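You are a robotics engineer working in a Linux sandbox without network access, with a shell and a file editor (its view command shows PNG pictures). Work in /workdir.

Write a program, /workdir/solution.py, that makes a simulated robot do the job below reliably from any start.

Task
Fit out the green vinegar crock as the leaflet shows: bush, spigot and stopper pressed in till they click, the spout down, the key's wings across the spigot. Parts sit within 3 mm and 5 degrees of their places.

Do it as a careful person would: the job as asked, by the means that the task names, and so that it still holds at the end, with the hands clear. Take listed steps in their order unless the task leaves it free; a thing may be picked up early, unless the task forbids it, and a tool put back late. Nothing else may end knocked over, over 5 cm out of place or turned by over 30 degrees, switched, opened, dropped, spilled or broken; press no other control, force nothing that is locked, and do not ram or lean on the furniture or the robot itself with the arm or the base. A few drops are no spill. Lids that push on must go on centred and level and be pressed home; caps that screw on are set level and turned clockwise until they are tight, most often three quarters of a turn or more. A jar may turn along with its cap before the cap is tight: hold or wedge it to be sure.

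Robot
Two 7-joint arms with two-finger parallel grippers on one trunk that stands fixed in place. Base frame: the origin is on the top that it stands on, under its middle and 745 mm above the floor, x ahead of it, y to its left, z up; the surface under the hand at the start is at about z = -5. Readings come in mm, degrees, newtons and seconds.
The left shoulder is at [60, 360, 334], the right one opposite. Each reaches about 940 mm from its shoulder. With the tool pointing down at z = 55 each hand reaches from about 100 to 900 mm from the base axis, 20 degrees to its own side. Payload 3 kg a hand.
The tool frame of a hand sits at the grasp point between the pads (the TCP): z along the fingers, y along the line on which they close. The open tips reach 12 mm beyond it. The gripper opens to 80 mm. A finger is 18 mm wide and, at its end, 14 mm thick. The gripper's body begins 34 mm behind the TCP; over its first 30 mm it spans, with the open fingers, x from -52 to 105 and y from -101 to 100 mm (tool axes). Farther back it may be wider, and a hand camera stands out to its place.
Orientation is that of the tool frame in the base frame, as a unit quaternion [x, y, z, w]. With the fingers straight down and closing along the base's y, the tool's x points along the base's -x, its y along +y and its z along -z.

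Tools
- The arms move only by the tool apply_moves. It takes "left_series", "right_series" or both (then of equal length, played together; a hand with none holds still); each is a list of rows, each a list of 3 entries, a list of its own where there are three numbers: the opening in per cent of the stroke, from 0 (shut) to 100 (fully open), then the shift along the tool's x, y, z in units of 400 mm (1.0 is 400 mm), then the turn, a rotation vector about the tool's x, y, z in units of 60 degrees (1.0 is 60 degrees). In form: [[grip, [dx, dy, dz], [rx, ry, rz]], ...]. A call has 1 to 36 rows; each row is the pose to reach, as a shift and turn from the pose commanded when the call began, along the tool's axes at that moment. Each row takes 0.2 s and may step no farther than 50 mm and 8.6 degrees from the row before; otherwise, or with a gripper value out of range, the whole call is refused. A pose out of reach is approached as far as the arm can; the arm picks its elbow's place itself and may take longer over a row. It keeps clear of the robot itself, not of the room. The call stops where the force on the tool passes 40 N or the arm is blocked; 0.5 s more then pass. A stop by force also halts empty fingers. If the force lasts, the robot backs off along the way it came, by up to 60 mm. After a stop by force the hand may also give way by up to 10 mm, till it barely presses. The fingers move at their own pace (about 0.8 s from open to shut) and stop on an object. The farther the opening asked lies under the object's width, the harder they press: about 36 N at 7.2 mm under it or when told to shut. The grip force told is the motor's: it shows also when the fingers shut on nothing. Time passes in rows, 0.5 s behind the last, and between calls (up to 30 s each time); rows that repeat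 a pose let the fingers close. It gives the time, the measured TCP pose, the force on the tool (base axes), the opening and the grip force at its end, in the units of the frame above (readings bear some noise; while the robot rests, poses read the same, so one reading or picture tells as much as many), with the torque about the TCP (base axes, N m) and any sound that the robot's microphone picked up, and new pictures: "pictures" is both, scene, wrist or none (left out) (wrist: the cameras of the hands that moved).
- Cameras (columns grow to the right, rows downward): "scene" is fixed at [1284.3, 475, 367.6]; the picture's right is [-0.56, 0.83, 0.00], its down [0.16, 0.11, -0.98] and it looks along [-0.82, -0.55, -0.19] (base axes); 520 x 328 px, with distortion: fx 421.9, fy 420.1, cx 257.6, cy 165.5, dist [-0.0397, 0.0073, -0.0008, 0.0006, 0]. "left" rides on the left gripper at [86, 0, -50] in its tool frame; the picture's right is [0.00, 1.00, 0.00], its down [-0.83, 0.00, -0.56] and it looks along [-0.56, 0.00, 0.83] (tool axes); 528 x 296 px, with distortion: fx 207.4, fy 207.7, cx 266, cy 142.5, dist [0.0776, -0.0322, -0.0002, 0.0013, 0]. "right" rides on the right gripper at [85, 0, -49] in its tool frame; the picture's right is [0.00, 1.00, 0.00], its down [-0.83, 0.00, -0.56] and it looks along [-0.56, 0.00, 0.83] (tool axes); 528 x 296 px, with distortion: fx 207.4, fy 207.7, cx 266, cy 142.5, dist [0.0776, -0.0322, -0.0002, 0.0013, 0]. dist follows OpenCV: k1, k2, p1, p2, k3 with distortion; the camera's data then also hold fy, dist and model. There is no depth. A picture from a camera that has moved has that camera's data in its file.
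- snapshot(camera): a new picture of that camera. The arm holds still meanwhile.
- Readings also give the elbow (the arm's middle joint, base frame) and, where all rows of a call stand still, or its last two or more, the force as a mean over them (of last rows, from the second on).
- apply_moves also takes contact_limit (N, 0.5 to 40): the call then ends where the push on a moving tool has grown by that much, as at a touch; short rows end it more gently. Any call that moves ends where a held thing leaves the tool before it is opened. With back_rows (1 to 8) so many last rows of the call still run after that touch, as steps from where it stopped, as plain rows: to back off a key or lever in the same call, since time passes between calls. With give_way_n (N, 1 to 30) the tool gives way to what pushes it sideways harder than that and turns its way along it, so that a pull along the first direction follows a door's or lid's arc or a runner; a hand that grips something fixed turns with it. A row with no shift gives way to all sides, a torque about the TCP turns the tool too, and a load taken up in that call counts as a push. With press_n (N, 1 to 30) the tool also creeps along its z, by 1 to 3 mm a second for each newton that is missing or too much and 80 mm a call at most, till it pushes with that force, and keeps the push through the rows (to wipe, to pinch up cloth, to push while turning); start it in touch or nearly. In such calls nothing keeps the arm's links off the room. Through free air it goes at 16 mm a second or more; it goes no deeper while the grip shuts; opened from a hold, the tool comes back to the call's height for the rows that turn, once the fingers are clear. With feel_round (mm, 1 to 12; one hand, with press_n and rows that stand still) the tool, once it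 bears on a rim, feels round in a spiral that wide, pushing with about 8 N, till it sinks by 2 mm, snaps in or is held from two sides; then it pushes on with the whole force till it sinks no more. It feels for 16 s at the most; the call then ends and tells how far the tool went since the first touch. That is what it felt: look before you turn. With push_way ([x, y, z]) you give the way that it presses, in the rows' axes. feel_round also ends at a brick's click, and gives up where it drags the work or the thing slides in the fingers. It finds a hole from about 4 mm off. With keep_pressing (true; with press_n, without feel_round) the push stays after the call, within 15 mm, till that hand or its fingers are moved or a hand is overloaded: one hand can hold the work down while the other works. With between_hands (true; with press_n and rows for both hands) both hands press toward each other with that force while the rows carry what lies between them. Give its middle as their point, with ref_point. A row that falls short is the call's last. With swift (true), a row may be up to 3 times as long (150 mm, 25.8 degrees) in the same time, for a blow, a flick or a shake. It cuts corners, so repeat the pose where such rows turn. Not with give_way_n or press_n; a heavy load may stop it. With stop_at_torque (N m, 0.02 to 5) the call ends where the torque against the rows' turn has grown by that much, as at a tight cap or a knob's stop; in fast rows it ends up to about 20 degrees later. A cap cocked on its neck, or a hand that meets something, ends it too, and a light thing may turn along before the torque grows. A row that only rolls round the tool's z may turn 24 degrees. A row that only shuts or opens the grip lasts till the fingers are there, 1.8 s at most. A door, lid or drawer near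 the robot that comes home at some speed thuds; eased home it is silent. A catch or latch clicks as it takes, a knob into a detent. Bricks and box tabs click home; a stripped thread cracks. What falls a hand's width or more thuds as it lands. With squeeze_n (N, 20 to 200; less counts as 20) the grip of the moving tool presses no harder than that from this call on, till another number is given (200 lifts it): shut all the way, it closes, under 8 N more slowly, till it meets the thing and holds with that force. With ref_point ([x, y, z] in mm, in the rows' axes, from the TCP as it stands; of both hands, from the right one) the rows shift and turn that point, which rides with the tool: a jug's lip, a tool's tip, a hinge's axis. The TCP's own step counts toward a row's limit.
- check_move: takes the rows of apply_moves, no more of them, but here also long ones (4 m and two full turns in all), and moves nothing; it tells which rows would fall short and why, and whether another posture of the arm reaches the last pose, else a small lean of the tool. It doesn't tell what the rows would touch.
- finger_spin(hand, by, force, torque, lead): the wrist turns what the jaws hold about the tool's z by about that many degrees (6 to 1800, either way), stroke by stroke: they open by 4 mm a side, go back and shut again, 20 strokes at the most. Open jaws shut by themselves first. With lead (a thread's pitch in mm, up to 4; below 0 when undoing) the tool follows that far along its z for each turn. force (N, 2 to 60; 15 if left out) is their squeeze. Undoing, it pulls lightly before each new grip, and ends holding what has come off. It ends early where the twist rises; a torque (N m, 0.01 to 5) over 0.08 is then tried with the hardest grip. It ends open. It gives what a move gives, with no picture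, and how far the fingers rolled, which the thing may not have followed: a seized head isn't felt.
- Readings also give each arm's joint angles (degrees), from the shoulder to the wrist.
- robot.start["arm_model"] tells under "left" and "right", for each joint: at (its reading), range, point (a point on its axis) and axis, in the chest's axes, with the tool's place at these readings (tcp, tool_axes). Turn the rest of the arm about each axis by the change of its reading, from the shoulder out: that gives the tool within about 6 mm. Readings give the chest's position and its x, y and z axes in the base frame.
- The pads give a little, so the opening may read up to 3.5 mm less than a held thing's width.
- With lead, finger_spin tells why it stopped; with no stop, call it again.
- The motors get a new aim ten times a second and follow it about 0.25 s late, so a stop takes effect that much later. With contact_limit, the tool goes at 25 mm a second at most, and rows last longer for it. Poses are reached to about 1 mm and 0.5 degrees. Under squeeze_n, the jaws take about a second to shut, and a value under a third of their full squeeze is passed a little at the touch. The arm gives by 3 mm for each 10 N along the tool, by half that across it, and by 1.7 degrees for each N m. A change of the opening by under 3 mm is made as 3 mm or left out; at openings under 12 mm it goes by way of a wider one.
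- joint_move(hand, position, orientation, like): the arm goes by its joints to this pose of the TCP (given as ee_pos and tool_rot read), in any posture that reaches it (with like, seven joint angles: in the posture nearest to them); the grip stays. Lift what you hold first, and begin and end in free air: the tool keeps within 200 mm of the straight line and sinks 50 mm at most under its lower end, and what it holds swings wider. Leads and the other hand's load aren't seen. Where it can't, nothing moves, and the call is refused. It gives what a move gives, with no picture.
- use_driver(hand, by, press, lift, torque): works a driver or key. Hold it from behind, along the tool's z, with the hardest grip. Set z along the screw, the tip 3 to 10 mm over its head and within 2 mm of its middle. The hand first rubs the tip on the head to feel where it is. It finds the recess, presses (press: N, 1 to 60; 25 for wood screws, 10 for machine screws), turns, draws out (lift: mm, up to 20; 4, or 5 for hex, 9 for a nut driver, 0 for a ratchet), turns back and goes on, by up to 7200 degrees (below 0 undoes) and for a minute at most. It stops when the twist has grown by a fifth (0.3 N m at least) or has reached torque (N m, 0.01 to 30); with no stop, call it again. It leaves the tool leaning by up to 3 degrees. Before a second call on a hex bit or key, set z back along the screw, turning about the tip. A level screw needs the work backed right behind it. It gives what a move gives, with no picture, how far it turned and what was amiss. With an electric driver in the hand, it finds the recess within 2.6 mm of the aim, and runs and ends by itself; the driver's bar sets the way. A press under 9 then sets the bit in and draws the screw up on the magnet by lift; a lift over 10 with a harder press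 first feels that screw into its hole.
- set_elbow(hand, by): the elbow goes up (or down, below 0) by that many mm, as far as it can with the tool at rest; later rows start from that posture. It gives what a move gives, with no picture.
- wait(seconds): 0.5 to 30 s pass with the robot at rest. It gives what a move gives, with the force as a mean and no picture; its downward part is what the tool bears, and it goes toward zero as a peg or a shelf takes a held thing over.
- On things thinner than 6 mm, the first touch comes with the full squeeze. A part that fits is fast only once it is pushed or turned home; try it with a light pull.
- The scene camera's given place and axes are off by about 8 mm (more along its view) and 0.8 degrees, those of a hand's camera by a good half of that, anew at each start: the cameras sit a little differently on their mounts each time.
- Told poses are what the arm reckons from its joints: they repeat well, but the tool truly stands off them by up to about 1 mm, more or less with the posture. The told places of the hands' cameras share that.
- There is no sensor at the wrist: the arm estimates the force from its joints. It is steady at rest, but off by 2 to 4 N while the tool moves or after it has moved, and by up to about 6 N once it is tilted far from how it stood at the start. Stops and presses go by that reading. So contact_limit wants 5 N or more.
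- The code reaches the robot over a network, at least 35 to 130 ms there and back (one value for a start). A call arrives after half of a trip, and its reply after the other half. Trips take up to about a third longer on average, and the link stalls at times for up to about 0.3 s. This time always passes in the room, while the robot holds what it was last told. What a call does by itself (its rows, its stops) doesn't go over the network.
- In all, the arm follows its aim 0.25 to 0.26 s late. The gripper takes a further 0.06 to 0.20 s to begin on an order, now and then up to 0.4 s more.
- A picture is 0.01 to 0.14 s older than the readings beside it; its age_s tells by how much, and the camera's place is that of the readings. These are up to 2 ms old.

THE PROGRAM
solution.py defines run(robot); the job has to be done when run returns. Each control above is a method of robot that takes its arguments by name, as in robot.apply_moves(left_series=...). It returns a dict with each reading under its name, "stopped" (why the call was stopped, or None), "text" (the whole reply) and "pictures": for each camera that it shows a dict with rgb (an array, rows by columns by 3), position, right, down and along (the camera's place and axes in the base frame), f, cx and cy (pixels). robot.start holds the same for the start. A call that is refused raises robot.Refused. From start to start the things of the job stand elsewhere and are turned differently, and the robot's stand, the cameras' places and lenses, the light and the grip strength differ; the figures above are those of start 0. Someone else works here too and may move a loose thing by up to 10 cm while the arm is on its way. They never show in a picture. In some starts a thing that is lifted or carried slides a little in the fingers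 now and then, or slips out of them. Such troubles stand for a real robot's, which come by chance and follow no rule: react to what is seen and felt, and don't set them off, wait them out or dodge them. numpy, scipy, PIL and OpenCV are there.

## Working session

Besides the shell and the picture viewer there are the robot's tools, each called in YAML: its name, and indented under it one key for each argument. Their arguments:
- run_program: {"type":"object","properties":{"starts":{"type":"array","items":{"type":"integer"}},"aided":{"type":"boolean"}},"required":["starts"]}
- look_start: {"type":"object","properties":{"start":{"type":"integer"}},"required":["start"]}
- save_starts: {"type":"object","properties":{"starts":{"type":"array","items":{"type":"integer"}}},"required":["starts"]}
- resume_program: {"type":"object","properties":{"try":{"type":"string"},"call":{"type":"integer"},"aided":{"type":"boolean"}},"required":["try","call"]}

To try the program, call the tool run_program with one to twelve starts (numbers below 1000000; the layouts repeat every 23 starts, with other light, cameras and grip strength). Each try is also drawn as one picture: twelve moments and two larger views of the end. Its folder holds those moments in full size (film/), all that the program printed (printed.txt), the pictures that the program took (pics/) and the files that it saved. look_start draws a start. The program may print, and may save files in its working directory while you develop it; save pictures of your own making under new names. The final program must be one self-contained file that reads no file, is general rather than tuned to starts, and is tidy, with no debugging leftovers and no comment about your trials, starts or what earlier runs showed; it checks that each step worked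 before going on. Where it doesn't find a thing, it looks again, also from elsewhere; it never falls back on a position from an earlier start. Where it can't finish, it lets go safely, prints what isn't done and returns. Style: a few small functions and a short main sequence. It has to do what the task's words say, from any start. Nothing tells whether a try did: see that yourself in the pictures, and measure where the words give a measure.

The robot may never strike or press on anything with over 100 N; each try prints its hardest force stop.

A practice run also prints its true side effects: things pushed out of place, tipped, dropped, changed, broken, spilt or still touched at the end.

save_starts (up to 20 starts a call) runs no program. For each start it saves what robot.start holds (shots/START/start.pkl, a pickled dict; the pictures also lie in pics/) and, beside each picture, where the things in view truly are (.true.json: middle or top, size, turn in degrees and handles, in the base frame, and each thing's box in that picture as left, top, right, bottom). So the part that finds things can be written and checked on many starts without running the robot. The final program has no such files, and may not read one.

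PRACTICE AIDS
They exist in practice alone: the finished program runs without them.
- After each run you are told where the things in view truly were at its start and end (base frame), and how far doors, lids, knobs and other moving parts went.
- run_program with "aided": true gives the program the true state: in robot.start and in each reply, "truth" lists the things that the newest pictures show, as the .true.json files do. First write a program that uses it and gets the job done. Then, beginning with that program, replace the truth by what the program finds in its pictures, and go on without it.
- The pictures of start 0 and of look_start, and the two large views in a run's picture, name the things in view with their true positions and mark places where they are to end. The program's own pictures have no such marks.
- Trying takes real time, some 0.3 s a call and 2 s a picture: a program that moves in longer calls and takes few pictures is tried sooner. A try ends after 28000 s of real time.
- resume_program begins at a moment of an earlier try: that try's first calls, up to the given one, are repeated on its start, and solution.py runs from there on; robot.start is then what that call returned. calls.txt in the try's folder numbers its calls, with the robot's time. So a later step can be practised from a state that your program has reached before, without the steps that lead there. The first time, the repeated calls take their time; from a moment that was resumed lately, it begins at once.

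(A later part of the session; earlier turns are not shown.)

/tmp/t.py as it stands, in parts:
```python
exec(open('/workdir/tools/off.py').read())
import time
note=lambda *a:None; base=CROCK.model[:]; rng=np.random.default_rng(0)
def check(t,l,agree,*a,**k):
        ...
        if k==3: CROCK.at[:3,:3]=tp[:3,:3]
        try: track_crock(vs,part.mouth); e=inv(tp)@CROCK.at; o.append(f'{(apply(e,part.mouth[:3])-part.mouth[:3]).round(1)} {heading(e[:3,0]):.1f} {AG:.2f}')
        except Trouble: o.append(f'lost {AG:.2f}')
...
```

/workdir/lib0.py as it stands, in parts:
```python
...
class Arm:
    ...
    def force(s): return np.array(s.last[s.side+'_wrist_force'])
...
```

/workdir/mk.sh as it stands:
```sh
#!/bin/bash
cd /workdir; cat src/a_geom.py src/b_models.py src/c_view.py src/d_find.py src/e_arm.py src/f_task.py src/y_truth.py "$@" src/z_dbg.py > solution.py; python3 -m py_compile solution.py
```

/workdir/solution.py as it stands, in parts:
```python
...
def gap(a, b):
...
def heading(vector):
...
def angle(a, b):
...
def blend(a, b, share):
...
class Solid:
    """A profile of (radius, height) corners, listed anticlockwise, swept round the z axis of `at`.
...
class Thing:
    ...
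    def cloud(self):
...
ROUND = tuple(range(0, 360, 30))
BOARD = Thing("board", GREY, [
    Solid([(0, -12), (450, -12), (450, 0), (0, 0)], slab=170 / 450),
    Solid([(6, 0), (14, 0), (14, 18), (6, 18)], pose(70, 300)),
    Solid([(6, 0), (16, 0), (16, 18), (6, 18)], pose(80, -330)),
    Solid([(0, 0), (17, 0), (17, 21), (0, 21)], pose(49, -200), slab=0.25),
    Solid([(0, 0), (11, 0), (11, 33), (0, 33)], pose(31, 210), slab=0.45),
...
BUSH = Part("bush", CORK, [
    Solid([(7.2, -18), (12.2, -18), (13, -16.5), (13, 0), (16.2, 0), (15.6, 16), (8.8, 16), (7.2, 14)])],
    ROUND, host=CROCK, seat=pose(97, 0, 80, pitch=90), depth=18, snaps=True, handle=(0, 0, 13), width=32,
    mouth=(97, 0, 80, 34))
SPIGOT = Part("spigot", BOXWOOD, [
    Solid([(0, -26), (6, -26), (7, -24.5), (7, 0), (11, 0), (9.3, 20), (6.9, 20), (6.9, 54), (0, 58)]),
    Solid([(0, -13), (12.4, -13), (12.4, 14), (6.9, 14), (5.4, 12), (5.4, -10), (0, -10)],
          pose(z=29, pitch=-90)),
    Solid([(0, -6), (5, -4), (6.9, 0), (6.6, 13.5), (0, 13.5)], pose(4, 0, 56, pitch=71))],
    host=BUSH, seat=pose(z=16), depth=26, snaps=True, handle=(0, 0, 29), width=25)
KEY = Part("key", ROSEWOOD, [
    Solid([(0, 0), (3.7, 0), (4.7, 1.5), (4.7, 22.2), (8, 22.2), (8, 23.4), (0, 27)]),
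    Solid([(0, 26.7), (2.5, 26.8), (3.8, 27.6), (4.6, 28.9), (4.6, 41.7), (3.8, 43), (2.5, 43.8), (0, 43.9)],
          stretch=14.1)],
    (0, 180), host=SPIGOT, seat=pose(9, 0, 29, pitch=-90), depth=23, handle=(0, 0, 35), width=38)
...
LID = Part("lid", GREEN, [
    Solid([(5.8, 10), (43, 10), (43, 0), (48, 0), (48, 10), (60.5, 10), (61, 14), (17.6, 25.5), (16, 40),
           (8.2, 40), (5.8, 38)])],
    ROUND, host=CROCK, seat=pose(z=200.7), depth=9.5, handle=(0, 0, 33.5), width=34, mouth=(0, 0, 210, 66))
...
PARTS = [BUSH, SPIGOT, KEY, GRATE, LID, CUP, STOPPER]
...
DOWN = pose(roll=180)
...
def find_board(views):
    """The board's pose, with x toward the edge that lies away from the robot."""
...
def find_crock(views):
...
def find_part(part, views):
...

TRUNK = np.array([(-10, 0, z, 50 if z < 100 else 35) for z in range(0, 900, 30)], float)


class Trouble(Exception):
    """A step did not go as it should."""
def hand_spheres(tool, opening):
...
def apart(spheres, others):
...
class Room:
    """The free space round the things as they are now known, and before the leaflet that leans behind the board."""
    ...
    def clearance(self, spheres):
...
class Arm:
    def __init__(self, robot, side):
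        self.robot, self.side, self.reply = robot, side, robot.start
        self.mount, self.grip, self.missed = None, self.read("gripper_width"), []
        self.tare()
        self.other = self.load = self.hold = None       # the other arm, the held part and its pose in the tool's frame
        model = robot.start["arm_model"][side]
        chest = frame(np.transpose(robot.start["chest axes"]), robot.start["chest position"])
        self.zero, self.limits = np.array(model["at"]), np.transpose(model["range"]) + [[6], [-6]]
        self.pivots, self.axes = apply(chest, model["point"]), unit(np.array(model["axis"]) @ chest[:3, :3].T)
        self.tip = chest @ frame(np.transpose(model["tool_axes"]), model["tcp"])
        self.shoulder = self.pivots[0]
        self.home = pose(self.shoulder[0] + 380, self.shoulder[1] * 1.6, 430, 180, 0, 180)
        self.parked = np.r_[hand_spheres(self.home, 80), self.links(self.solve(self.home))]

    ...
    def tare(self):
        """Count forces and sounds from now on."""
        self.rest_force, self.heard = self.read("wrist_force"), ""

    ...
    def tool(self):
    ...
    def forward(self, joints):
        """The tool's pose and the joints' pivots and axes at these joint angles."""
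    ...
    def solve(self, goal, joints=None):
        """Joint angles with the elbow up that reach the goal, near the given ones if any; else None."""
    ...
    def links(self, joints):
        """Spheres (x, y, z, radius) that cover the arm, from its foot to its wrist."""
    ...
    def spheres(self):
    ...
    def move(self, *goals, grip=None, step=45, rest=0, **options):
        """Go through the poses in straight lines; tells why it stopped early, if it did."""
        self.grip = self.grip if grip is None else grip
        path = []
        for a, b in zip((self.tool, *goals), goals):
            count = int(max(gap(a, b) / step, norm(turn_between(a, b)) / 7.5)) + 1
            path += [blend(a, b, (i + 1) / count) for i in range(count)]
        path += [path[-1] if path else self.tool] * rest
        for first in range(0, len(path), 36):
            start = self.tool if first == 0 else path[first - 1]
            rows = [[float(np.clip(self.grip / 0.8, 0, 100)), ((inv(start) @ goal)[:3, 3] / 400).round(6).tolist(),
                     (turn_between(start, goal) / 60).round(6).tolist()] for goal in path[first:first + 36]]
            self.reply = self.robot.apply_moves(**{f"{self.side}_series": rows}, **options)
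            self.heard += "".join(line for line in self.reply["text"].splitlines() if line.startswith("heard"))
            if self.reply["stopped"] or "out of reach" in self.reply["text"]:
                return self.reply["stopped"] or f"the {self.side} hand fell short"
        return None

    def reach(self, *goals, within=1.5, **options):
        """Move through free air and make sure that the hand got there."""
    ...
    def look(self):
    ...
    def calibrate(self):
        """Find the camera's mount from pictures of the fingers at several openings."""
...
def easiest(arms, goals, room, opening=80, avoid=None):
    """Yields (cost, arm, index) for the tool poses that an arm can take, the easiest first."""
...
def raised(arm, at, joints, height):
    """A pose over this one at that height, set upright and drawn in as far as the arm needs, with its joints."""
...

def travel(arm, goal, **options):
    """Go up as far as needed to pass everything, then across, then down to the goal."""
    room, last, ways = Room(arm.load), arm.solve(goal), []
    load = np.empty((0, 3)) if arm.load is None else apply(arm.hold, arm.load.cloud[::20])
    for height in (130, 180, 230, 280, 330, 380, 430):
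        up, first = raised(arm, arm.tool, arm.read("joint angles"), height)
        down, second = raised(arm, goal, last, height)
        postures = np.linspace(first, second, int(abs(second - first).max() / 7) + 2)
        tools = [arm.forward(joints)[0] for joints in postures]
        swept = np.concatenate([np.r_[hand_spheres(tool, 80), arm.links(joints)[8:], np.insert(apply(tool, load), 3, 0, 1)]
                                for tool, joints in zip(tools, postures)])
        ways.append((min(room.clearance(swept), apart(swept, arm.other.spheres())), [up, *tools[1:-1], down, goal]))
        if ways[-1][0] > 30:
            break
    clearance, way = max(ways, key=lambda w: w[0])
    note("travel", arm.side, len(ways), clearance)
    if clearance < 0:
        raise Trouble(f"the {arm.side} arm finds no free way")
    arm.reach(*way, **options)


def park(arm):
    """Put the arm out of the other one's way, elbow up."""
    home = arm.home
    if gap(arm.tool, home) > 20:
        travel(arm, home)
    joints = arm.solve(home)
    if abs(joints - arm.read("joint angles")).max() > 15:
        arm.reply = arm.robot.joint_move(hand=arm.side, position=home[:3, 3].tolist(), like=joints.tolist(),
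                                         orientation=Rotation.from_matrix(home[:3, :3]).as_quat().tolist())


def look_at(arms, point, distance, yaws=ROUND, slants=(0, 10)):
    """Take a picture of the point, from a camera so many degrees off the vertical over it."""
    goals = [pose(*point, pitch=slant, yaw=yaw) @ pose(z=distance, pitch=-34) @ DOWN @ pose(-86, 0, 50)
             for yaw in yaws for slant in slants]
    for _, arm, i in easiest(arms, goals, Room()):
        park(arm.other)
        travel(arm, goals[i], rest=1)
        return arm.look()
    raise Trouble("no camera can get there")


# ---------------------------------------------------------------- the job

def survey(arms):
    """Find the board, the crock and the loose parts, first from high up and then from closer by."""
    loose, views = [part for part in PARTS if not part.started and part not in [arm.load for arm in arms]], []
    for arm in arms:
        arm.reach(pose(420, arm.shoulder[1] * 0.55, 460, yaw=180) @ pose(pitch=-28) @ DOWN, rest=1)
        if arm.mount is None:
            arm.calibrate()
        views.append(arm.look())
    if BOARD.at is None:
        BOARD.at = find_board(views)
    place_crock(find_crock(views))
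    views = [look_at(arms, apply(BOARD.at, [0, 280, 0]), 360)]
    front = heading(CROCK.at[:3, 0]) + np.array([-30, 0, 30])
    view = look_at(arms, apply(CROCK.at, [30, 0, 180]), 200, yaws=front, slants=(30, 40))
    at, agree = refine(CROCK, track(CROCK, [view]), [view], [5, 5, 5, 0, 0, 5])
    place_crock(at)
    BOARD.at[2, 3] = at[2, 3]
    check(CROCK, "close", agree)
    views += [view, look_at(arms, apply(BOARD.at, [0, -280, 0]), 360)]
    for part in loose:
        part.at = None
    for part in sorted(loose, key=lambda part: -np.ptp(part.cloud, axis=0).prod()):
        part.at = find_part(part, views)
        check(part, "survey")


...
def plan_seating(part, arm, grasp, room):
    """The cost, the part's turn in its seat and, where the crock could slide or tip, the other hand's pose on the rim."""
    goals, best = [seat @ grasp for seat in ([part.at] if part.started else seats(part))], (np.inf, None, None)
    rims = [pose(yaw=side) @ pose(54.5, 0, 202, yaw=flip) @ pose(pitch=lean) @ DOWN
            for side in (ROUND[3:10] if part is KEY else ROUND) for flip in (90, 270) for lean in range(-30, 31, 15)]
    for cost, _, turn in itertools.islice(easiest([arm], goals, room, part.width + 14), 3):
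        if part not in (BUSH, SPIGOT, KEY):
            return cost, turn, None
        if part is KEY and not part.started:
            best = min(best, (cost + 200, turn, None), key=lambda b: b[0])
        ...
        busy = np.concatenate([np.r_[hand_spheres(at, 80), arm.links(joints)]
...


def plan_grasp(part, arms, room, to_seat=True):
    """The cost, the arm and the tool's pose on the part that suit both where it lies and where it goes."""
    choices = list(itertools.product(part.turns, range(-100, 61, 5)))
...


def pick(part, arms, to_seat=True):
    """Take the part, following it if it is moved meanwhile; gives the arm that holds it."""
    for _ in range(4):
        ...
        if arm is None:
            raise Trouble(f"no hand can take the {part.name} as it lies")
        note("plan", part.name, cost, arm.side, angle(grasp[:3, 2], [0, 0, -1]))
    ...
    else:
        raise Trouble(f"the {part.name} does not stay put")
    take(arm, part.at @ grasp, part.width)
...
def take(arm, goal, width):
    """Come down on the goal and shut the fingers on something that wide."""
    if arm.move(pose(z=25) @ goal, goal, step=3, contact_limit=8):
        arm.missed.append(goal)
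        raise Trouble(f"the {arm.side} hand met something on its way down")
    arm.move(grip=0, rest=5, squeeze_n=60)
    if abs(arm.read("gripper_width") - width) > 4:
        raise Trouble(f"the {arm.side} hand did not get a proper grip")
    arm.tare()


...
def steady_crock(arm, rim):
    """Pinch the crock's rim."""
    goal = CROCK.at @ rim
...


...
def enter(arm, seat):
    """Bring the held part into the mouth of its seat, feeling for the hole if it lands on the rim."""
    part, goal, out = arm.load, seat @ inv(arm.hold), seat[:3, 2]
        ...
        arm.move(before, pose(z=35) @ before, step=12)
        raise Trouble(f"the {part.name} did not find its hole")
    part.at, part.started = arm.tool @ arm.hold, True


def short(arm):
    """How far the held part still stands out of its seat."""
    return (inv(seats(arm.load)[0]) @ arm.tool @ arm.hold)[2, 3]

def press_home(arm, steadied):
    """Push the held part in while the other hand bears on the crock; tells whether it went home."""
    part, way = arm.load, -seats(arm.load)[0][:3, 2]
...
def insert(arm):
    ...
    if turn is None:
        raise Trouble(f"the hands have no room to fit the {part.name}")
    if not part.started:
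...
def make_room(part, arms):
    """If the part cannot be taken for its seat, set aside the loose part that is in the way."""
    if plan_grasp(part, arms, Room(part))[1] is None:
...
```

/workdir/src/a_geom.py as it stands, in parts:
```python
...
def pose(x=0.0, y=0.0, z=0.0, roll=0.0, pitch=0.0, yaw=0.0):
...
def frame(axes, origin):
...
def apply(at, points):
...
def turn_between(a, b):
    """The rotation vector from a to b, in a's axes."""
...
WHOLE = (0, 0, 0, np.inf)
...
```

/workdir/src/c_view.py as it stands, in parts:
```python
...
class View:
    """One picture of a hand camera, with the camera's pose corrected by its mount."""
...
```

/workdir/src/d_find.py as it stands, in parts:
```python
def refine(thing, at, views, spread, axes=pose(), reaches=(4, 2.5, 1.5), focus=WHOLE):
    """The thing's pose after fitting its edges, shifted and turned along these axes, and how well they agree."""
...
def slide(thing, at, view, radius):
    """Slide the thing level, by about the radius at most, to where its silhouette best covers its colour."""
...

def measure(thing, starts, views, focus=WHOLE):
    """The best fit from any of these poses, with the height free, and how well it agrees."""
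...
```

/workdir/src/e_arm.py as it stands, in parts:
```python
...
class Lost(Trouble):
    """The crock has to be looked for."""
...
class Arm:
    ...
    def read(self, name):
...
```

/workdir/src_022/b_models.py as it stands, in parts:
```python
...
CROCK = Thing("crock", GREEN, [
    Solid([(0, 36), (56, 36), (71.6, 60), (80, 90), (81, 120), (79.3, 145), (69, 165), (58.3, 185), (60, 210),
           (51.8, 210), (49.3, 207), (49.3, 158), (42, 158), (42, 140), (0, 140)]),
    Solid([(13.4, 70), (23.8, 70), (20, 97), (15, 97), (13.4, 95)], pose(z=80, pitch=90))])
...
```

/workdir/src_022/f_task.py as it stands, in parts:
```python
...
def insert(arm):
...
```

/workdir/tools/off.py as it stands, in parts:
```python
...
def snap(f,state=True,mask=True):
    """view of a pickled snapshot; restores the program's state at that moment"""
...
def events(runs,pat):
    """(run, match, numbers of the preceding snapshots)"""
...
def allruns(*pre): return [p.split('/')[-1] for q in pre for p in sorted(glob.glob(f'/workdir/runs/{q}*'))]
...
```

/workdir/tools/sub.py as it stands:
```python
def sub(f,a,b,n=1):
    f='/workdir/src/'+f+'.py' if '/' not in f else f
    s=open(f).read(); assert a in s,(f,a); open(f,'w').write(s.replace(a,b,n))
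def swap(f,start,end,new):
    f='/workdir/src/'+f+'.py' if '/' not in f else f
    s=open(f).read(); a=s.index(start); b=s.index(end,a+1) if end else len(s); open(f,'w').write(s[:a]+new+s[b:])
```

```bash
cd /workdir && cat > /tmp/e.py <<'EOF'
import sys; sys.path.insert(0,'/workdir/tools')
from sub import *
swap('d_find','def measure(','','''def measure(thing, starts, views, focus=WHOLE, yaw=3):
    """The best fit from any of these poses, with the height free, and how well it agrees."""
    return max((refine(thing, at, views, [4, 4, 2, 0, 0, yaw], reaches=(7, 4, 2.5, 1.5), focus=focus) for at in starts),
               key=lambda fit: fit[1])


def around(at, radius):
    return [at] + [pose(*side * radius * axis) @ at for axis in np.eye(3) for side in (1, -1)]


def track(part, views):
    """The part's pose in these pictures if it is still about where it was; else None."""
    at, agree = measure(part, around(part.at, 3) + [slide(part, part.at, view, 12)[1] for view in views], views)
    cover = max(slide(part, at, view, 0)[0] for view in views)
    note("track", part.name, cover, agree)
    return at if agree + cover / 3 > 0.5 else None


def track_crock(views, focus):
    """Measure the crock anew: its turn from the whole of it, its place from the piece in focus."""
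    starts = [CROCK.at @ pose(x, y) for x in (0, -5, 5) for y in range(-12, 13, 4)]
    at, _ = measure(CROCK, starts, views, focus, yaw=0)
    pivot = pose(*focus[:3])
    turned, _ = measure(CROCK, [at @ pivot @ pose(yaw=yaw) @ inv(pivot) for yaw in (0, -3, 3)], views)
    at = frame(turned[:3, :3], apply(at, focus[:3])) @ inv(pivot) if focus[0] else at
    at, agree = measure(CROCK, around(at, 2), views, focus, yaw=0)
    check(CROCK, "aim", agree, (at - CROCK.at)[:3, 3], at=at)
    if agree < 0.38:
        raise Lost("the crock is not where it was")
    CROCK.at = at

''')
EOF
python3 /tmp/e.py; OMP_NUM_THREADS=1 python3 /tmp/t.py | tr -s ' '
```

```text
10 bush [-0. -1.5 -0.3] -0.9 0.72 | [-0. -1.4 -0.5] -0.8 0.72 | [-0. -1.4 -0.5] -0.9 0.72 | lost 0.04 1.1
10 spigot [ 1.9 0.5 -0. ] 6.2 0.79 | [ 1.7 0.2 -0.1] -0.0 0.79 | [ 1.9 0.5 -0.1] 5.9 0.79 | lost 0.36 1.6
10 key [ 0.5 -1.9 -0.1] -0.7 0.73 | [ 0.5 -1.9 -0.1] -0.8 0.73 | [ 0.5 -1.9 -0.1] -0.8 0.74 | lost 0.14 2.1
12 bush [0. 0.9 0.5] 0.5 0.56 | [0. 0.8 0.6] 0.3 0.57 | [-0. 0.8 0.5] 0.3 0.55 | lost 0.13 1.2
12 spigot [ 2.7 -0.1 2.1] -0.4 0.72 | [ 2.7 -0.1 2.1] -0.4 0.71 | [ 2.8 -0.1 2.1] -0.3 0.72 | lost 0.21 1.6
2 bush [-0.3 -1. 0.4] 0.4 0.67 | [-0.3 -1. 0.4] 0.4 0.68 | [-0.4 -0.9 0.3] 0.6 0.68 | lost 0.07 1.2
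2 spigot [ 0.2 -0.5 0.4] -0.6 0.72 | [ 0.1 -0.5 0.3] -0.3 0.74 | [ 0.2 -0.5 0.3] -0.3 0.73 | lost 0.26 1.6
4 bush [-1.6 0.9 0.1] 0.6 0.62 | [-1.6 1. 0.2] 0.9 0.62 | [-1.7 1. 0.1] 0.8 0.63 | lost 0.05 1.1
4 spigot [0.1 1.9 0.2] -0.3 0.73 | [0.1 1.9 0.2] -0.5 0.75 | [0.1 1.9 0.2] -0.7 0.74 | lost 0.31 1.5
4 key [-0.7 -0.2 -0.9] 0.2 0.74 | [-0.7 -0.2 -0.7] 0.2 0.74 | [-0.7 -0.2 -0.7] 0.2 0.74 | lost 0.10 1.9
4 grate [-1.4 0.3 -0.7] 0.6 0.80 | [-1.4 0.3 -0.7] 1.3 0.82 | [-1.4 0.3 -0.7] 0.9 0.82 | lost 0.22 1.4
4 lid [-0.6 -0.6 -0.5] -4.6 0.78 | [-0.7 -0.6 -0.6] -4.9 0.77 | [-0.6 -0.6 -0.5] -2.3 0.82 | lost 0.31 1.9
4 cup [-0.7 0.5 -0.2] -4.4 0.74 | [-0.7 0.3 -0.1] 4.8 0.72 | [-0.7 0.5 -0.2] 3.6 0.73 | lost 0.09 1.6
4 stopper [-1.1 1.8 -0.3] -1.8 0.72 | [-1.2 1.8 -0.3] 1.7 0.70 | [-1.1 1.8 -0.3] 3.6 0.70 | lost 0.14 1.8
5 bush [ 1.5 -0.4 0.2] -0.2 0.65 | [ 1.5 -0.4 0.2] -0.1 0.65 | [ 1.3 -0.4 0.1] -0.3 0.65 | lost 0.28 1.3
5 spigot [ 1.5 -0.9 0.5] -0.0 0.82 | [ 1.5 -0.9 0.4] -0.2 0.82 | [ 1.5 -0.9 0.5] -0.0 0.82 | lost 0.27 1.6
5 key [-0.6 -1.5 -0.4] 0.1 0.77 | [-0.6 -1.5 -0.4] 0.1 0.77 | [-0.7 -1.5 -0.4] 0.2 0.77 | lost 0.13 2.1
6 bush [-0.1 0.5 -0.4] -0.1 0.72 | [-0.1 0.1 0.2] -0.1 0.72 | [-0. 0.1 0.2] -0.1 0.72 | lost 0.12 1.2
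9 bush [ 0.2 0.5 -0.7] -0.2 0.68 | [ 0.1 0.5 -0.7] -0.2 0.68 | [ 0.2 0.5 -0.7] -0.2 0.69 | lost 0.28 1.2
9 spigot [ 1.8 1.1 -0.9] 0.0 0.76 | [ 1.8 1.1 -0.8] 0.4 0.75 | [ 1.9 1.1 -0.8] 0.3 0.76 | lost 0.28 1.6
```

```bash
cd /workdir && cat > /tmp/e.py <<'EOF'
import sys; sys.path.insert(0,'/workdir/tools')
from sub import *
sub('d_find','''    pivot = pose(*focus[:3])
    turned, _ = measure(CROCK, [at @ pivot @ pose(yaw=yaw) @ inv(pivot) for yaw in (0, -3, 3)], views)
    at = frame(turned[:3, :3], apply(at, focus[:3])) @ inv(pivot) if focus[0] else at
''','''    if focus[0]:
        turned, _ = refine(CROCK, at, views, [8, 8, 2, 0, 0, 4], reaches=(12, 7, 4, 2.5, 1.5))
        at = frame(turned[:3, :3], apply(at, focus[:3])) @ inv(pose(*focus[:3]))
''')
EOF
python3 /tmp/e.py; sed -i "s/o.append(f'{(apply(e,part.mouth\[:3\])-part.mouth\[:3\]).round(1)} {heading/o.append(f'{heading/" /tmp/t.py; OMP_NUM_THREADS=1 python3 /tmp/t.py | tr -s ' ' | grep -E 'bush|spigot|key' | cut -d'|' -f1-3 | paste - -
```

```text
10 bush -0.9 0.72 | -0.7 0.72 | -0.8 0.72 	10 spigot 0.2 0.80 | 0.0 0.79 | 0.2 0.79 
10 key -0.8 0.73 | -0.8 0.73 | -0.8 0.73 	12 bush 0.3 0.55 | 0.2 0.57 | 0.3 0.56 
12 spigot -0.4 0.71 | -0.4 0.72 | -0.4 0.71 	2 bush 0.4 0.68 | 0.4 0.68 | 0.4 0.67 
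2 spigot -0.3 0.73 | -0.2 0.72 | -0.2 0.75 	4 bush 0.8 0.62 | 0.6 0.62 | 0.6 0.62 
4 spigot -0.3 0.74 | -2.1 0.74 | -0.4 0.73 	4 key 0.2 0.74 | 0.2 0.75 | 0.2 0.74 
5 bush -0.0 0.66 | 0.0 0.65 | -0.1 0.65 	5 spigot -0.0 0.82 | -0.1 0.82 | -0.0 0.82 
5 key 0.1 0.77 | 0.1 0.77 | 0.1 0.77 	6 bush -0.1 0.72 | -0.1 0.73 | -0.1 0.72 
9 bush -0.1 0.69 | -0.2 0.68 | -0.1 0.68 	9 spigot 0.2 0.75 | 0.2 0.76 | 0.2 0.76 
```

```bash
cd /workdir && cat >> src/d_find.py <<'EOF'

def in_hand(part, holds, views, mount):
    """The held part's pose in the tool's frame, fitted from each of these holds, and how well it agrees."""
    last = views[-1]
    views = [View({**last.lens, "rgb": view.lens["rgb"]}, last.tool, last.opening, mount) for view in views]
    fits = [refine(part, last.tool @ hold, views, [2, 0.3, 2, 0.3, 3, 1], last.tool) for hold in holds]
    return [(inv(last.tool) @ at, agree) for at, agree in fits]

EOF
cat > /tmp/t.py <<'EOF'
exec(open('/workdir/tools/off.py').read())
import time
shape.note=lambda *a:None; rng=np.random.default_rng(0)
SL=[pose(x,0,z,pitch=p) for x in (0,-5,5) for z in (0,-4,4,8) for p in (0,-12,12)]
def df(a,b): d=a@inv(b); return f'{d[0,3]:.1f},{d[2,3]:.1f},{turn_between(pose(),d)[1]:.1f}'
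for run,m,ns in events(allruns(*sys.argv[1:]),r'# (held closed|CHECK aim)'):
    if m[1]=='held closed':
        v=snap(f'{run}:{ns[-1]}'); part=v.ld; ref,g0=in_hand(part,[v.hold],[v],v.mount)[0]; continue
    vs=[snap(f'{run}:{n}') for n in ns[-2:]]; t0=time.time()
    F=in_hand(part,[s@ref for s in SL],vs,v.mount); b=max(F,key=lambda f:f[1]); o=f'{g0:.2f} | {df(F[0][0],ref)} {F[0][1]:.2f} | {df(b[0],ref)} {b[1]:.2f} ||'; t=time.time()-t0
    for k in range(2):
        s=pose(rng.uniform(-5,5),0,rng.uniform(-8,0),pitch=rng.uniform(-12,12)*k)
        F=in_hand(part,[q@s@ref for q in SL],vs,v.mount); b=max(F,key=lambda f:f[1]); o+=f' {F[0][1]:.2f}>{b[1]:.2f} {df(b[0],ref)} |'
    print(run[9:],part.name,o,round(t,1))
EOF
OMP_NUM_THREADS=1 python3 /tmp/t.py 022
```

```text
10 bush 0.80 | -0.4,0.5,-0.5 0.82 | -0.4,0.5,-0.5 0.82 || 0.22>0.81 -0.5,0.5,-0.5 | 0.11>0.80 -0.4,0.5,-0.6 | 1.3
10 spigot 0.71 | 0.2,-0.1,0.1 0.64 | 0.2,-0.1,0.1 0.64 || 0.39>0.57 -0.4,0.1,-0.6 | 0.29>0.64 0.2,-0.1,0.0 | 1.3
10 key 0.73 | -0.6,0.6,-0.5 0.66 | -0.9,0.8,-0.6 0.68 || 0.43>0.66 -0.8,0.7,-0.5 | 0.27>0.68 -0.9,0.8,-0.3 | 0.8
12 bush 0.65 | -1.2,1.2,1.1 0.68 | 0.1,-0.6,-2.9 0.77 || 0.17>0.69 -1.2,1.3,1.2 | 0.17>0.68 -1.3,1.6,1.9 | 1.1
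12 spigot 0.58 | 0.9,0.0,1.5 0.61 | 0.9,0.0,1.5 0.61 || 0.21>0.63 1.1,-0.0,1.7 | 0.50>0.60 1.3,-0.0,2.2 | 1.3
2 bush 0.66 | -0.5,0.1,0.2 0.74 | 2.9,-4.1,-8.3 0.81 || 0.82>0.84 3.1,-4.2,-8.2 | 0.81>0.84 3.5,-4.5,-8.4 | 1.1
2 spigot 0.47 | -0.2,0.1,-0.6 0.48 | 0.3,0.4,0.8 0.57 || 0.46>0.46 0.8,-0.6,0.2 | 0.34>0.57 -0.1,0.5,0.3 | 1.4
4 bush 0.82 | -0.5,0.4,0.4 0.81 | -0.5,0.4,0.4 0.81 || 0.21>0.82 -0.6,0.4,0.5 | 0.74>0.82 -0.6,0.4,0.5 | 1.2
4 spigot 0.62 | -0.4,0.6,-1.0 0.54 | -0.1,0.8,-0.2 0.54 || 0.33>0.57 -0.6,0.6,-1.2 | 0.51>0.64 0.6,0.9,0.9 | 1.3
4 key 0.86 | 0.4,-0.4,0.4 0.84 | 0.4,-0.4,0.4 0.84 || 0.28>0.83 1.0,-0.7,0.1 | 0.21>0.84 -0.0,-0.2,0.6 | 0.8
4 grate 0.48 | 1.0,0.1,-1.8 0.61 | 1.0,0.1,-1.8 0.61 || 0.16>0.60 -1.0,-1.3,1.7 | 0.48>0.53 -1.2,-1.3,1.9 | 1.0
4 lid 0.55 | 0.1,-0.1,-0.1 0.56 | 0.1,-0.1,-0.1 0.56 || 0.42>0.55 0.7,-0.3,0.2 | 0.35>0.49 0.7,-0.2,-0.8 | 1.4
4 cup 0.76 | -0.1,-0.4,0.1 0.82 | -0.1,-0.4,0.1 0.82 || 0.82>0.82 -0.1,-0.4,0.1 | 0.29>0.83 -0.0,-0.4,0.1 | 1.1
4 stopper 0.78 | 0.2,-0.5,-0.4 0.83 | 0.0,-0.3,-0.5 0.85 || 0.66>0.83 0.2,-0.5,-0.3 | 0.43>0.79 0.3,-0.5,0.1 | 1.1
5 bush 0.59 | 0.5,-0.1,0.7 0.78 | 0.8,-0.3,0.8 0.80 || 0.31>0.78 0.6,-0.2,0.7 | 0.31>0.78 0.6,-0.2,0.8 | 1.1
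5 spigot 0.65 | -0.5,-0.4,-0.7 0.58 | -0.5,-0.4,-0.7 0.58 || 0.28>0.57 -0.6,-0.4,-0.8 | 0.32>0.58 -0.6,-0.4,-0.8 | 1.3
5 key 0.81 | -0.9,0.2,0.3 0.80 | -0.9,0.2,0.3 0.80 || 0.55>0.77 1.4,-0.8,-1.8 | 0.47>0.80 -1.2,0.3,0.9 | 0.9
6 bush 0.74 | -0.2,0.6,-0.1 0.75 | -0.3,0.7,-0.1 0.75 || 0.77>0.77 -0.2,0.6,-0.1 | 0.12>0.77 -0.2,0.6,-0.1 | 1.2
9 bush 0.74 | -0.3,0.5,-0.7 0.68 | 0.7,-0.3,-0.5 0.76 || 0.25>0.75 -1.1,1.1,-0.6 | 0.21>0.73 -1.2,1.3,-0.6 | 1.2
9 spigot 0.78 | -0.7,0.1,-0.0 0.64 | -0.9,0.2,-0.2 0.69 || 0.30>0.62 2.9,-1.6,-0.4 | 0.28>0.71 -0.8,0.2,-0.1 | 1.4
```

```bash
cd /workdir && cat > /tmp/e.py <<'EOF'
import sys; sys.path.insert(0,'/workdir/tools')
from sub import *
sub('e_arm','''for z in range(0, 900, 30)], float)
''','''for z in range(0, 900, 30)], float)
BENDS = sorted(itertools.product([0], (0, -12), [0], (0, 14), [0], (0, -18, 18), (0, -45, 45)), key=norm)
''')
swap('e_arm','def travel(','def park(','''def travel(arm, goal, **options):
    """Go up as far as needed to pass everything, then across, with the joints bent aside if need be, then down."""
    room, other, now, last, ways = Room(), arm.other.spheres(), arm.read("joint angles"), arm.solve(goal), []
    load = np.empty((0, 3)) if arm.load is None else apply(arm.hold, arm.load.cloud[::20])
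    ends = [(*raised(arm, arm.tool, now, height), *raised(arm, goal, last, height)) for height in range(130, 431, 50)]
    for bend, (up, first, down, second) in itertools.product(BENDS, ends):
        span = abs(second - first).max()
        shares = np.linspace(0, 1, int(span / 7) + 2)[:, None]
        postures = first + shares * (second - first) + np.sin(np.pi * shares) * bend * min(1, span / 60)
        way, clearances = [], []
        for joints in np.clip(postures, *arm.limits):
            way.append(arm.forward(joints)[0])
            body = np.r_[hand_spheres(way[-1], 80), arm.links(joints)[8:], np.insert(apply(way[-1], load), 3, 0, 1)]
            clearances.append(min(room.clearance(body), apart(body, other) - 12, 30))
        cost = ((3 - np.divide(clearances, 10)) ** 4).sum() + (up[2, 3] + down[2, 3]) / 200 + norm(bend) / 20
        if min(clearances[1:]) > 0:
            ways.append((cost, [up, *way[1:-1], down, goal], min(clearances), bend))
        if min(clearances) == 30:
            break
    if not ways:
        arm.missed.append(goal)
        raise Trouble(f"the {arm.side} arm finds no free way")
    note("travel", arm.side, len(ways), *min(ways, key=lambda way: way[0])[2:])
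    arm.reach(*min(ways, key=lambda way: way[0])[1], **options)


''')
swap('e_arm','def look_at(','','''def look_at(arms, point, distance, yaws=ROUND, slants=(0, 10)):
    """Point a camera at the point, from so many degrees off the vertical over it; gives its arm."""
    goals = [pose(*point, pitch=slant, yaw=yaw) @ pose(z=distance, pitch=-34) @ DOWN @ pose(-86, 0, 50)
             for yaw in yaws for slant in slants]
    for _, arm, i in easiest(arms, goals, Room()):
        park(arm.other)
        travel(arm, goals[i], rest=1)
        return arm
    raise Trouble("no camera can get there")


def side_views(arm):
    """Two pictures from either side of where the hand is, as far apart as there is room for."""
    room, middle, views = Room(), arm.tool, []
    for side in (1, -1):
        for at in (middle @ pose(y=side * y) for y in (30, 15, 0)):
            hand = hand_spheres(at, arm.read("gripper_width"))
            if room.clearance(hand) > 10 and apart(hand, arm.other.spheres()) > 20:
                break
        arm.move(at, step=25, rest=1)
        views.append(arm.look())
    arm.reach(middle, step=25, within=3)
    return views

''')
sub('e_arm','''            if self.reply["stopped"] or "out of reach"''','''            if self.load and self.read("gripper_width") < self.load.width - 8:
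                name, self.load = self.load.name, None
                raise Trouble(f"the {name} slipped out of the fingers")
            if self.reply["stopped"] or "out of reach"''')
EOF
python3 /tmp/e.py; cat > src/f_task.py <<'EOF'

# ---------------------------------------------------------------- looking round

def loose_parts():
    return [part for part in PARTS if not part.started and not part.fitted]


def survey(arms, attempt):
    """Find the board, the crock and the loose parts, first from high up and then from closer by."""
    views = []
    for arm in arms:
        x, y = 420 + 50 * np.sin(2 * attempt), arm.shoulder[1] * (0.55 + 0.2 * (attempt % 2))
        arm.reach(pose(x, y, 460, yaw=180) @ pose(pitch=-28) @ DOWN, rest=1)
        arm.calibrate()
        views.append(arm.look())
    BOARD.at = find_board(views)
    CROCK.at = find_crock(views)
    views = [look_at(arms, apply(BOARD.at, [0, 280, 0]), 360).look()]
    front = heading(CROCK.at[:3, 0]) + np.array([-30, 0, 30])
    close = side_views(look_at(arms, apply(CROCK.at, [30, 0, 180]), 200, yaws=front, slants=(30, 40)))
    CROCK.at, agree = measure(CROCK, around(CROCK.at, 5) + around(slide(CROCK, CROCK.at, close[0], 12)[1], 5), close)
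    check(CROCK, "close", agree)
    if agree < 0.38:
        raise Lost("the crock is not seen clearly")
    BOARD.at[2, 3] = CROCK.at[2, 3]
    views += [close[0], look_at(arms, apply(BOARD.at, [0, -280, 0]), 360).look()]
    for part in loose_parts():
        part.at = None
    for part in sorted(loose_parts(), key=lambda part: -np.ptp(part.cloud, axis=0).prod()):
        part.at = find_part(part, views)
        check(part, "survey")


def search(part, arms):
    """Look for the part from one place after another."""
    for y in (200, -200, 380, -380, 0):
        part.at = find_part(part, [look_at(arms, apply(BOARD.at, [0 if y else 100, y, 0]), 300).look()])
        if part.at is not None:
            return
    raise Lost(f"the {part.name} is not in sight")


# ---------------------------------------------------------------- planning

def seats(part):
    return [CROCK.at @ part.seat @ pose(yaw=turn) for turn in part.turns]


def plan_seating(part, arm, grasp, room):
    """The cost, the part's turn in its seat and, where the crock could slide or tip, the other hand's pose on the rim."""
    goals, best = [seat @ grasp for seat in ([part.at] if part.started else seats(part))], (np.inf, None, None)
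    rims = [pose(yaw=side) @ pose(54.5, 0, 202, yaw=flip) @ pose(pitch=lean) @ DOWN
            for side in (ROUND[3:10] if part is KEY else ROUND) for flip in (90, 270) for lean in range(-30, 31, 15)]
    for cost, _, turn in itertools.islice(easiest([arm], goals, room, part.width + 14), 3):
        if part not in (BUSH, SPIGOT, KEY):
            return cost, turn, None
        if part is KEY and not part.started:
            best = min(best, (cost + 110, turn, None), key=lambda b: b[0])
        poses = [pose(z=z) @ goals[turn] @ pose(y=y) for y, z in ((0, 0), (-30, 35), (30, 35))]
        busy = np.concatenate([np.r_[hand_spheres(at, 80), arm.links(joints)]
                               for at in poses if (joints := arm.solve(at)) is not None])
        for more, _, i in itertools.islice(easiest([arm.other], [CROCK.at @ rim for rim in rims], room, 40, busy), 1):
            best = min(best, (cost + more, turn, rims[i]), key=lambda b: b[0])
    return best


def plan_grasp(part, arms, room, to_seat=True):
    """The cost, the arm and the tool's pose on the part that suit both where it lies and where it goes."""
    choices = list(itertools.product(part.turns, range(-100, 61, 5)))
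    grasps = [pose(z=part.handle, pitch=lean, yaw=turn) @ DOWN @ pose(z=-2.5) for turn, lean in choices]
    seating, best = {}, (np.inf, None, None)
    for cost, arm, i in easiest(arms, [part.at @ grasp for grasp in grasps], room, part.width + 24):
        if cost > best[0] - min((c for c in seating.values() if c < np.inf), default=0) + 40 * to_seat:
            break
        kind = arm, choices[i] if part.started else choices[i][1]
        if kind not in seating:
            seating[kind] = plan_seating(part, arm, grasps[i], room)[0] if to_seat else 0
        best = min(best, (cost + seating[kind], arm, grasps[i]), key=lambda b: b[0])
    return best


def free_place(arm):
    """A pose on the board, with much room round it, in which the arm can stand the part that it holds."""
    room = Room(BOARD)
    spots = apply(BOARD.at, [(x, side * y, 0) for x in range(-120, 121, 30) for y in range(160, 401, 30)
                             for side in (1, -1) if x < 0 or y > 390])
    spots = sorted(spots, key=lambda spot: room.tree.query(spot + (0, 0, 30))[0])[-25:]
    places = [pose(*spot, yaw=yaw) @ pose(z=-arm.load.cloud[:, 2].min()) for spot in spots for yaw in ROUND]
    for _, _, i in easiest([arm], [place @ inv(arm.hold) for place in places], Room()):
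        return places[i]
    raise Trouble(f"there is no room to put the {arm.load.name} down")


# ---------------------------------------------------------------- handling

def take(arm, goal, width):
    """Come down on the goal and shut the fingers on something that wide."""
    if arm.move(pose(z=25) @ goal, goal, step=3, contact_limit=8):
        arm.missed.append(goal)
        raise Trouble(f"the {arm.side} hand met something on its way down")
    arm.move(grip=0, rest=5, squeeze_n=60)
    if abs(arm.read("gripper_width") - width) > 4:
        raise Trouble(f"the {arm.side} hand did not get a proper grip")
    arm.tare()


def let_go(arm, out=(0, 0, 0)):
    arm.load = None
    arm.move(grip=arm.read("gripper_width") + 16, rest=4)
    away = pose(*np.multiply(out, 12)) @ arm.tool
    arm.move(away, pose(z=50) @ away, step=12)
    arm.move(grip=80, rest=2)


def pick(part, arms, to_seat=True):
    """Take the part, following it if it is moved meanwhile; gives the arm that holds it."""
    for _ in range(4):
        if part.at is None:
            part.started = False
            search(part, arms)
        cost, arm, grasp = plan_grasp(part, arms, Room(part), to_seat)
        if arm is None:
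            raise Trouble(f"no hand can take the {part.name} as it lies")
        note("plan", part.name, cost, arm.side, angle(grasp[:3, 2], [0, 0, -1]))
        park(arm.other)
        planned = part.at @ grasp
        travel(arm, pose(z=75) @ planned, grip=80)
        views = side_views(arm)
        part.at = track(part, views)
        check(part, "hover")
        if part.at is None:
            part.at = None if part.started else find_part(part, views[1:])
        elif gap(planned, part.at @ grasp) < 15 and norm(turn_between(planned, part.at @ grasp)) < 20:
            arm.reach(pose(z=35) @ part.at @ grasp, grip=part.width + 24, step=15, rest=2)
            views.append(arm.look())
            if (at := track(part, views[2:])) is not None and gap(part.at, at) < 4:
                part.at, _ = measure(part, [part.at], views)
                check(part, "near")
                break
    else:
        raise Trouble(f"the {part.name} does not stay put")
    take(arm, part.at @ grasp, part.width)
    hold = inv(arm.tool) @ part.at
    arm.load, arm.hold, arm.origin = part, pose(y=-apply(hold, [0, 0, part.handle])[1]) @ hold, part.at
    if not part.started:
        part.at = None
        arm.seen, agree = in_hand(part, [arm.hold], [arm.look()], arm.mount)[0]
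        note("held closed", (arm.seen - arm.hold)[:3, 3], agree)
        arm.reach(pose(z=50) @ arm.tool, step=12)
    return arm


def put_down(arm, place):
    part, goal = arm.load, place @ inv(arm.hold)
    travel(arm, pose(z=35) @ goal)
    arm.move(pose(z=-3) @ goal, step=2, contact_limit=5)
    let_go(arm)
    part.at = place


def make_room(part, arms):
    """If the part cannot be taken for its seat, set aside the loose part that is in the way."""
    if part.at is not None and plan_grasp(part, arms, Room(part))[1] is None:
        others = [other for other in loose_parts() if other.at is not None and other is not part]
        for other in sorted(others, key=lambda other: gap(other.at, part.at)):
            if plan_grasp(part, arms, Room(part, other))[1] is not None:
                arm = pick(other, arms, to_seat=False)
                return put_down(arm, free_place(arm))


def follow_slide(arm, views):
    """Note where the held part now sits if it has slid in the fingers; tells by how much it has turned."""
    slides = [pose(x, 0, z, pitch=pitch) for x in (0, -5, 5) for z in (0, -4, 4, 8) for pitch in (0, -12, 12)]
    fits = in_hand(arm.load, [slid @ arm.seen for slid in slides], views, arm.mount)
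    seen, _ = max([(fits[0][0], fits[0][1] + 0.12), *fits], key=lambda fit: fit[1])
    slid = seen @ inv(arm.seen)
    note("slid", slid[:3, 3], turn_between(pose(), slid), fits[0][1], _)
    turn = norm(turn_between(pose(), slid))
    if gap(pose(), slid) > 2 or turn > 3:
        arm.hold, arm.seen = slid @ arm.hold, seen
    return turn


def steady_crock(arm, rim):
    """Pinch the crock's rim."""
    goal = CROCK.at @ rim
    travel(arm, pose(z=45) @ goal, grip=40, rest=1)
    at, agree = measure(CROCK, around(CROCK.at, 4), [arm.look()], LID.mouth, yaw=0)
    check(CROCK, "rim", agree, (at - CROCK.at)[:3, 3], at=at)
    if gap(at, CROCK.at) > 10 or agree < 0.25:
        raise Lost("the crock is not where it was")
    take(arm, blend(goal, at @ rim, 0.5), 11)


def press(arm, way, force, limit, until=lambda: False):
    """Inch along the way, by the limit at most and giving way to the sides, until the push is that force."""
    start = arm.tool
    for _ in range(40):
        felt = arm.read("wrist_force") - arm.rest_force
        missing, sideways = force + felt @ way, felt - (felt @ way) * way
        if abs(missing) < 2.5 or until() or abs((arm.tool - start)[:3, 3] @ way) > limit:
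            break
        shift = way * np.clip(missing / 4, -3, 1.4) + sideways / 10 * (norm(sideways) > 4.5)
        if stopped := arm.move(pose(*shift) @ arm.tool, rest=2):
            raise Trouble(stopped)
    note("press", force, missing, _, sideways)
    return missing < 2.5


def short(arm):
    """How far the held part still stands out of its seat."""
    return (inv(seats(arm.load)[0]) @ arm.tool @ arm.hold)[2, 3]


def enter(arm, seat):
    """Bring the held part into the mouth of its seat, feeling for the hole if it lands on the rim."""
    part, goal, way = arm.load, seat @ inv(arm.hold), -seat[:3, 2]
    before = pose(*-way * (part.depth + 5)) @ goal
    arm.reach(before, step=12, within=0.8)
    check(part, "before", at=arm.tool @ arm.hold, look=arm)
    arm.tare()
    arm.move(pose(*way * 3) @ goal, step=2.5, contact_limit=7)
    note("short", short(arm))
    if short(arm) > part.depth - 7:
        press(arm, way, 10, 6)
    if short(arm) > part.depth - 5:
        arm.move(rest=8, press_n=8, feel_round=4, push_way=(way @ goal[:3, :3]).tolist())
        press(arm, way, 10, 6)
    if short(arm) > part.depth - 5:
        arm.move(pose(*-way * 10) @ arm.tool, before, pose(z=35) @ before, step=8)
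        raise Trouble(f"the {part.name} did not find its hole")
    part.at, part.started = arm.tool @ arm.hold, True


def press_home(arm, steadied, again):
    """Push the held part in while the other hand bears on the crock; tells whether it went home."""
    part, way = arm.load, -seats(arm.load)[0][:3, 2]

    def clicked():
        return "snap" in arm.heard or (steadied and "snap" in arm.other.heard)

    if steadied:
        press(arm.other, DOWN[:3, 2], 22, 8)
    firm = press(arm, way, 33 if part.snaps else 10 if part is KEY and not steadied else 20, short(arm) + 7, clicked)
    press(arm, way, 2, 12)
    note("short", short(arm), arm.heard)
    if steadied:
        press(arm.other, DOWN[:3, 2], 0, 3)
    part.at = arm.tool @ arm.hold
    return clicked() or (firm and short(arm) < 1.5 and (again or not part.snaps))


def looks_seated(part, views):
    """Whether the pictures show the part in its seat and turned the right way."""
    seat = min(seats(part), key=lambda seat: norm(turn_between(seat, part.at)))
    at, agree = max((refine(part, start, views, [2, 2, 2, 1, 1, 5], seat) for start in (seat, part.at)),
                    key=lambda fit: fit[1])
    note("seated", (inv(seat) @ at)[:3, 3], turn_between(seat, at), agree)
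    check(part, "nominal", at=seat)
    return True


def insert(arm):
    """Bring the held part to its seat, press it home and let go of it."""
    part, again = arm.load, arm.load.started
    _, turn, rim = plan_seating(part, arm, inv(arm.hold), Room(part))
    if turn is None:
        raise Trouble(f"the hands have no room to fit the {part.name}")
    if not again:
        travel(arm, pose(z=35) @ seats(part)[turn] @ pose(z=part.depth + 10) @ inv(arm.hold))
    if rim is not None:
        steady_crock(arm.other, rim)
    if not again:
        views = side_views(arm)
        if follow_slide(arm, views) > 5:
            raise Trouble(f"the {part.name} has turned in the fingers")
        track_crock(views, part.mouth)
        enter(arm, seats(part)[turn])
    home = press_home(arm, rim is not None, again)
    let_go(arm, part.at[:3, 2])
    if home and looks_seated(part, side_views(arm)):
        CROCK.model += [Solid(solid.profile, part.seat @ solid.at, solid.slab, solid.stretch) for solid in part.model]
        part.at, part.fitted = None, True
    if rim is not None:
        park(arm)
        let_go(arm.other)


def clear_hands(arms, keep=None):
    """Let go of everything but the part to keep, putting a loose part back first, and move the free hands away."""
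    for arm in arms:
        if (arm.load.started if arm.load else arm.tool[2, 3] < 350):
            let_go(arm)
    for arm in sorted(arms, key=lambda arm: (arm.load is not None, -arm.tool[2, 3])):
        if arm.load not in (None, keep):
            put_down(arm, arm.origin)
        if arm.load is None and BOARD.at is not None:
            park(arm)


# ---------------------------------------------------------------- the job

def fit(part, arms):
    """Fit the part, starting afresh after each trouble; tells whether it is home."""
    lost = CROCK.at is None
    for attempt in range(7):
        try:
            if attempt:
                clear_hands(arms, keep=part if attempt % 3 and not lost else None)
            if lost:
                survey(arms, attempt)
                lost = False
            if not any(arm.load for arm in arms):
                make_room(part, arms)
                pick(part, arms)
            insert(next(arm for arm in arms if arm.load))
        except (Trouble, arms[0].robot.Refused) as trouble:
            print(f"{part.name}: {trouble}")
            note("TROUBLE", trouble)
            lost = lost or isinstance(trouble, Lost)
        if part.fitted:
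            return True
    return False


def run(robot):
    arms = left, right = Arm(robot, "left"), Arm(robot, "right")
    left.other, right.other = right, left
    for part in PARTS:
        note("=====", part.name)
        if not fit(part, arms):
            print("Not fitted:", ", ".join(part.name for part in PARTS if not part.fitted))
            break
    try:
        clear_hands(arms)
    except (Trouble, robot.Refused) as trouble:
        print(f"The hands are not parked: {trouble}")
EOF
cat > src/y_truth.py <<'EOF'


def true_pose(name,t,z0=None):
    c=t['centre']
    if name=='crock': return pose(*c[:2],t['foot_top_z'][0],yaw=t['yaw']-90)@pose(-8.5)
    if name=='board': return pose(*c[:2],t['foot_top_z'][0]+12,yaw=t['yaw']-90)
    if name=='bush': return pose(*c,yaw=t['yaw']-90)@pose(1,pitch=90)
    if name=='spigot': return pose(*c,yaw=t['yaw']-90)@pose(-20.5,0,3.4,pitch=90)
    return pose(*c[:2],t['foot_top_z'][0],yaw=t['yaw']-90 if name=='key' else 0)
def check(thing,label,*more,at=None,look=None):
    if look is not None and _spy.truth: look.look()
    at=thing.at if at is None else at
    if at is None: return note('CHECK',label,thing.name,'none')
    if thing.name not in _spy.fresh: return note('CHECK',label,thing.name,'at',at[:3,3],*more)
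    t=_spy.truth[thing.name]; mid={'crock':[8.2,0,105],'bush':[0,0,-1],'spigot':[3.4,0,20.5],'key':[0,0,22],'grate':[0,0,26],'lid':[0,0,20],'cup':[0,0,32],'stopper':[0,0,18.5]}[thing.name]
    e=apply(at,mid)-t['centre']; yaw=heading(at[:3,2] if thing.name in('bush','spigot') else at[:3,0])
    note('CHECK',label,thing.name,'err',e.round(1),*(['yaw',round((yaw-t['yaw']+180)%180-90,1)] if thing.name in('crock','bush','spigot','key') else []),'tilt',t['tilt'],*more)
EOF
./mk.sh; python3 -m pyflakes solution.py 2>/dev/null | head
```

```text
(no output)
```

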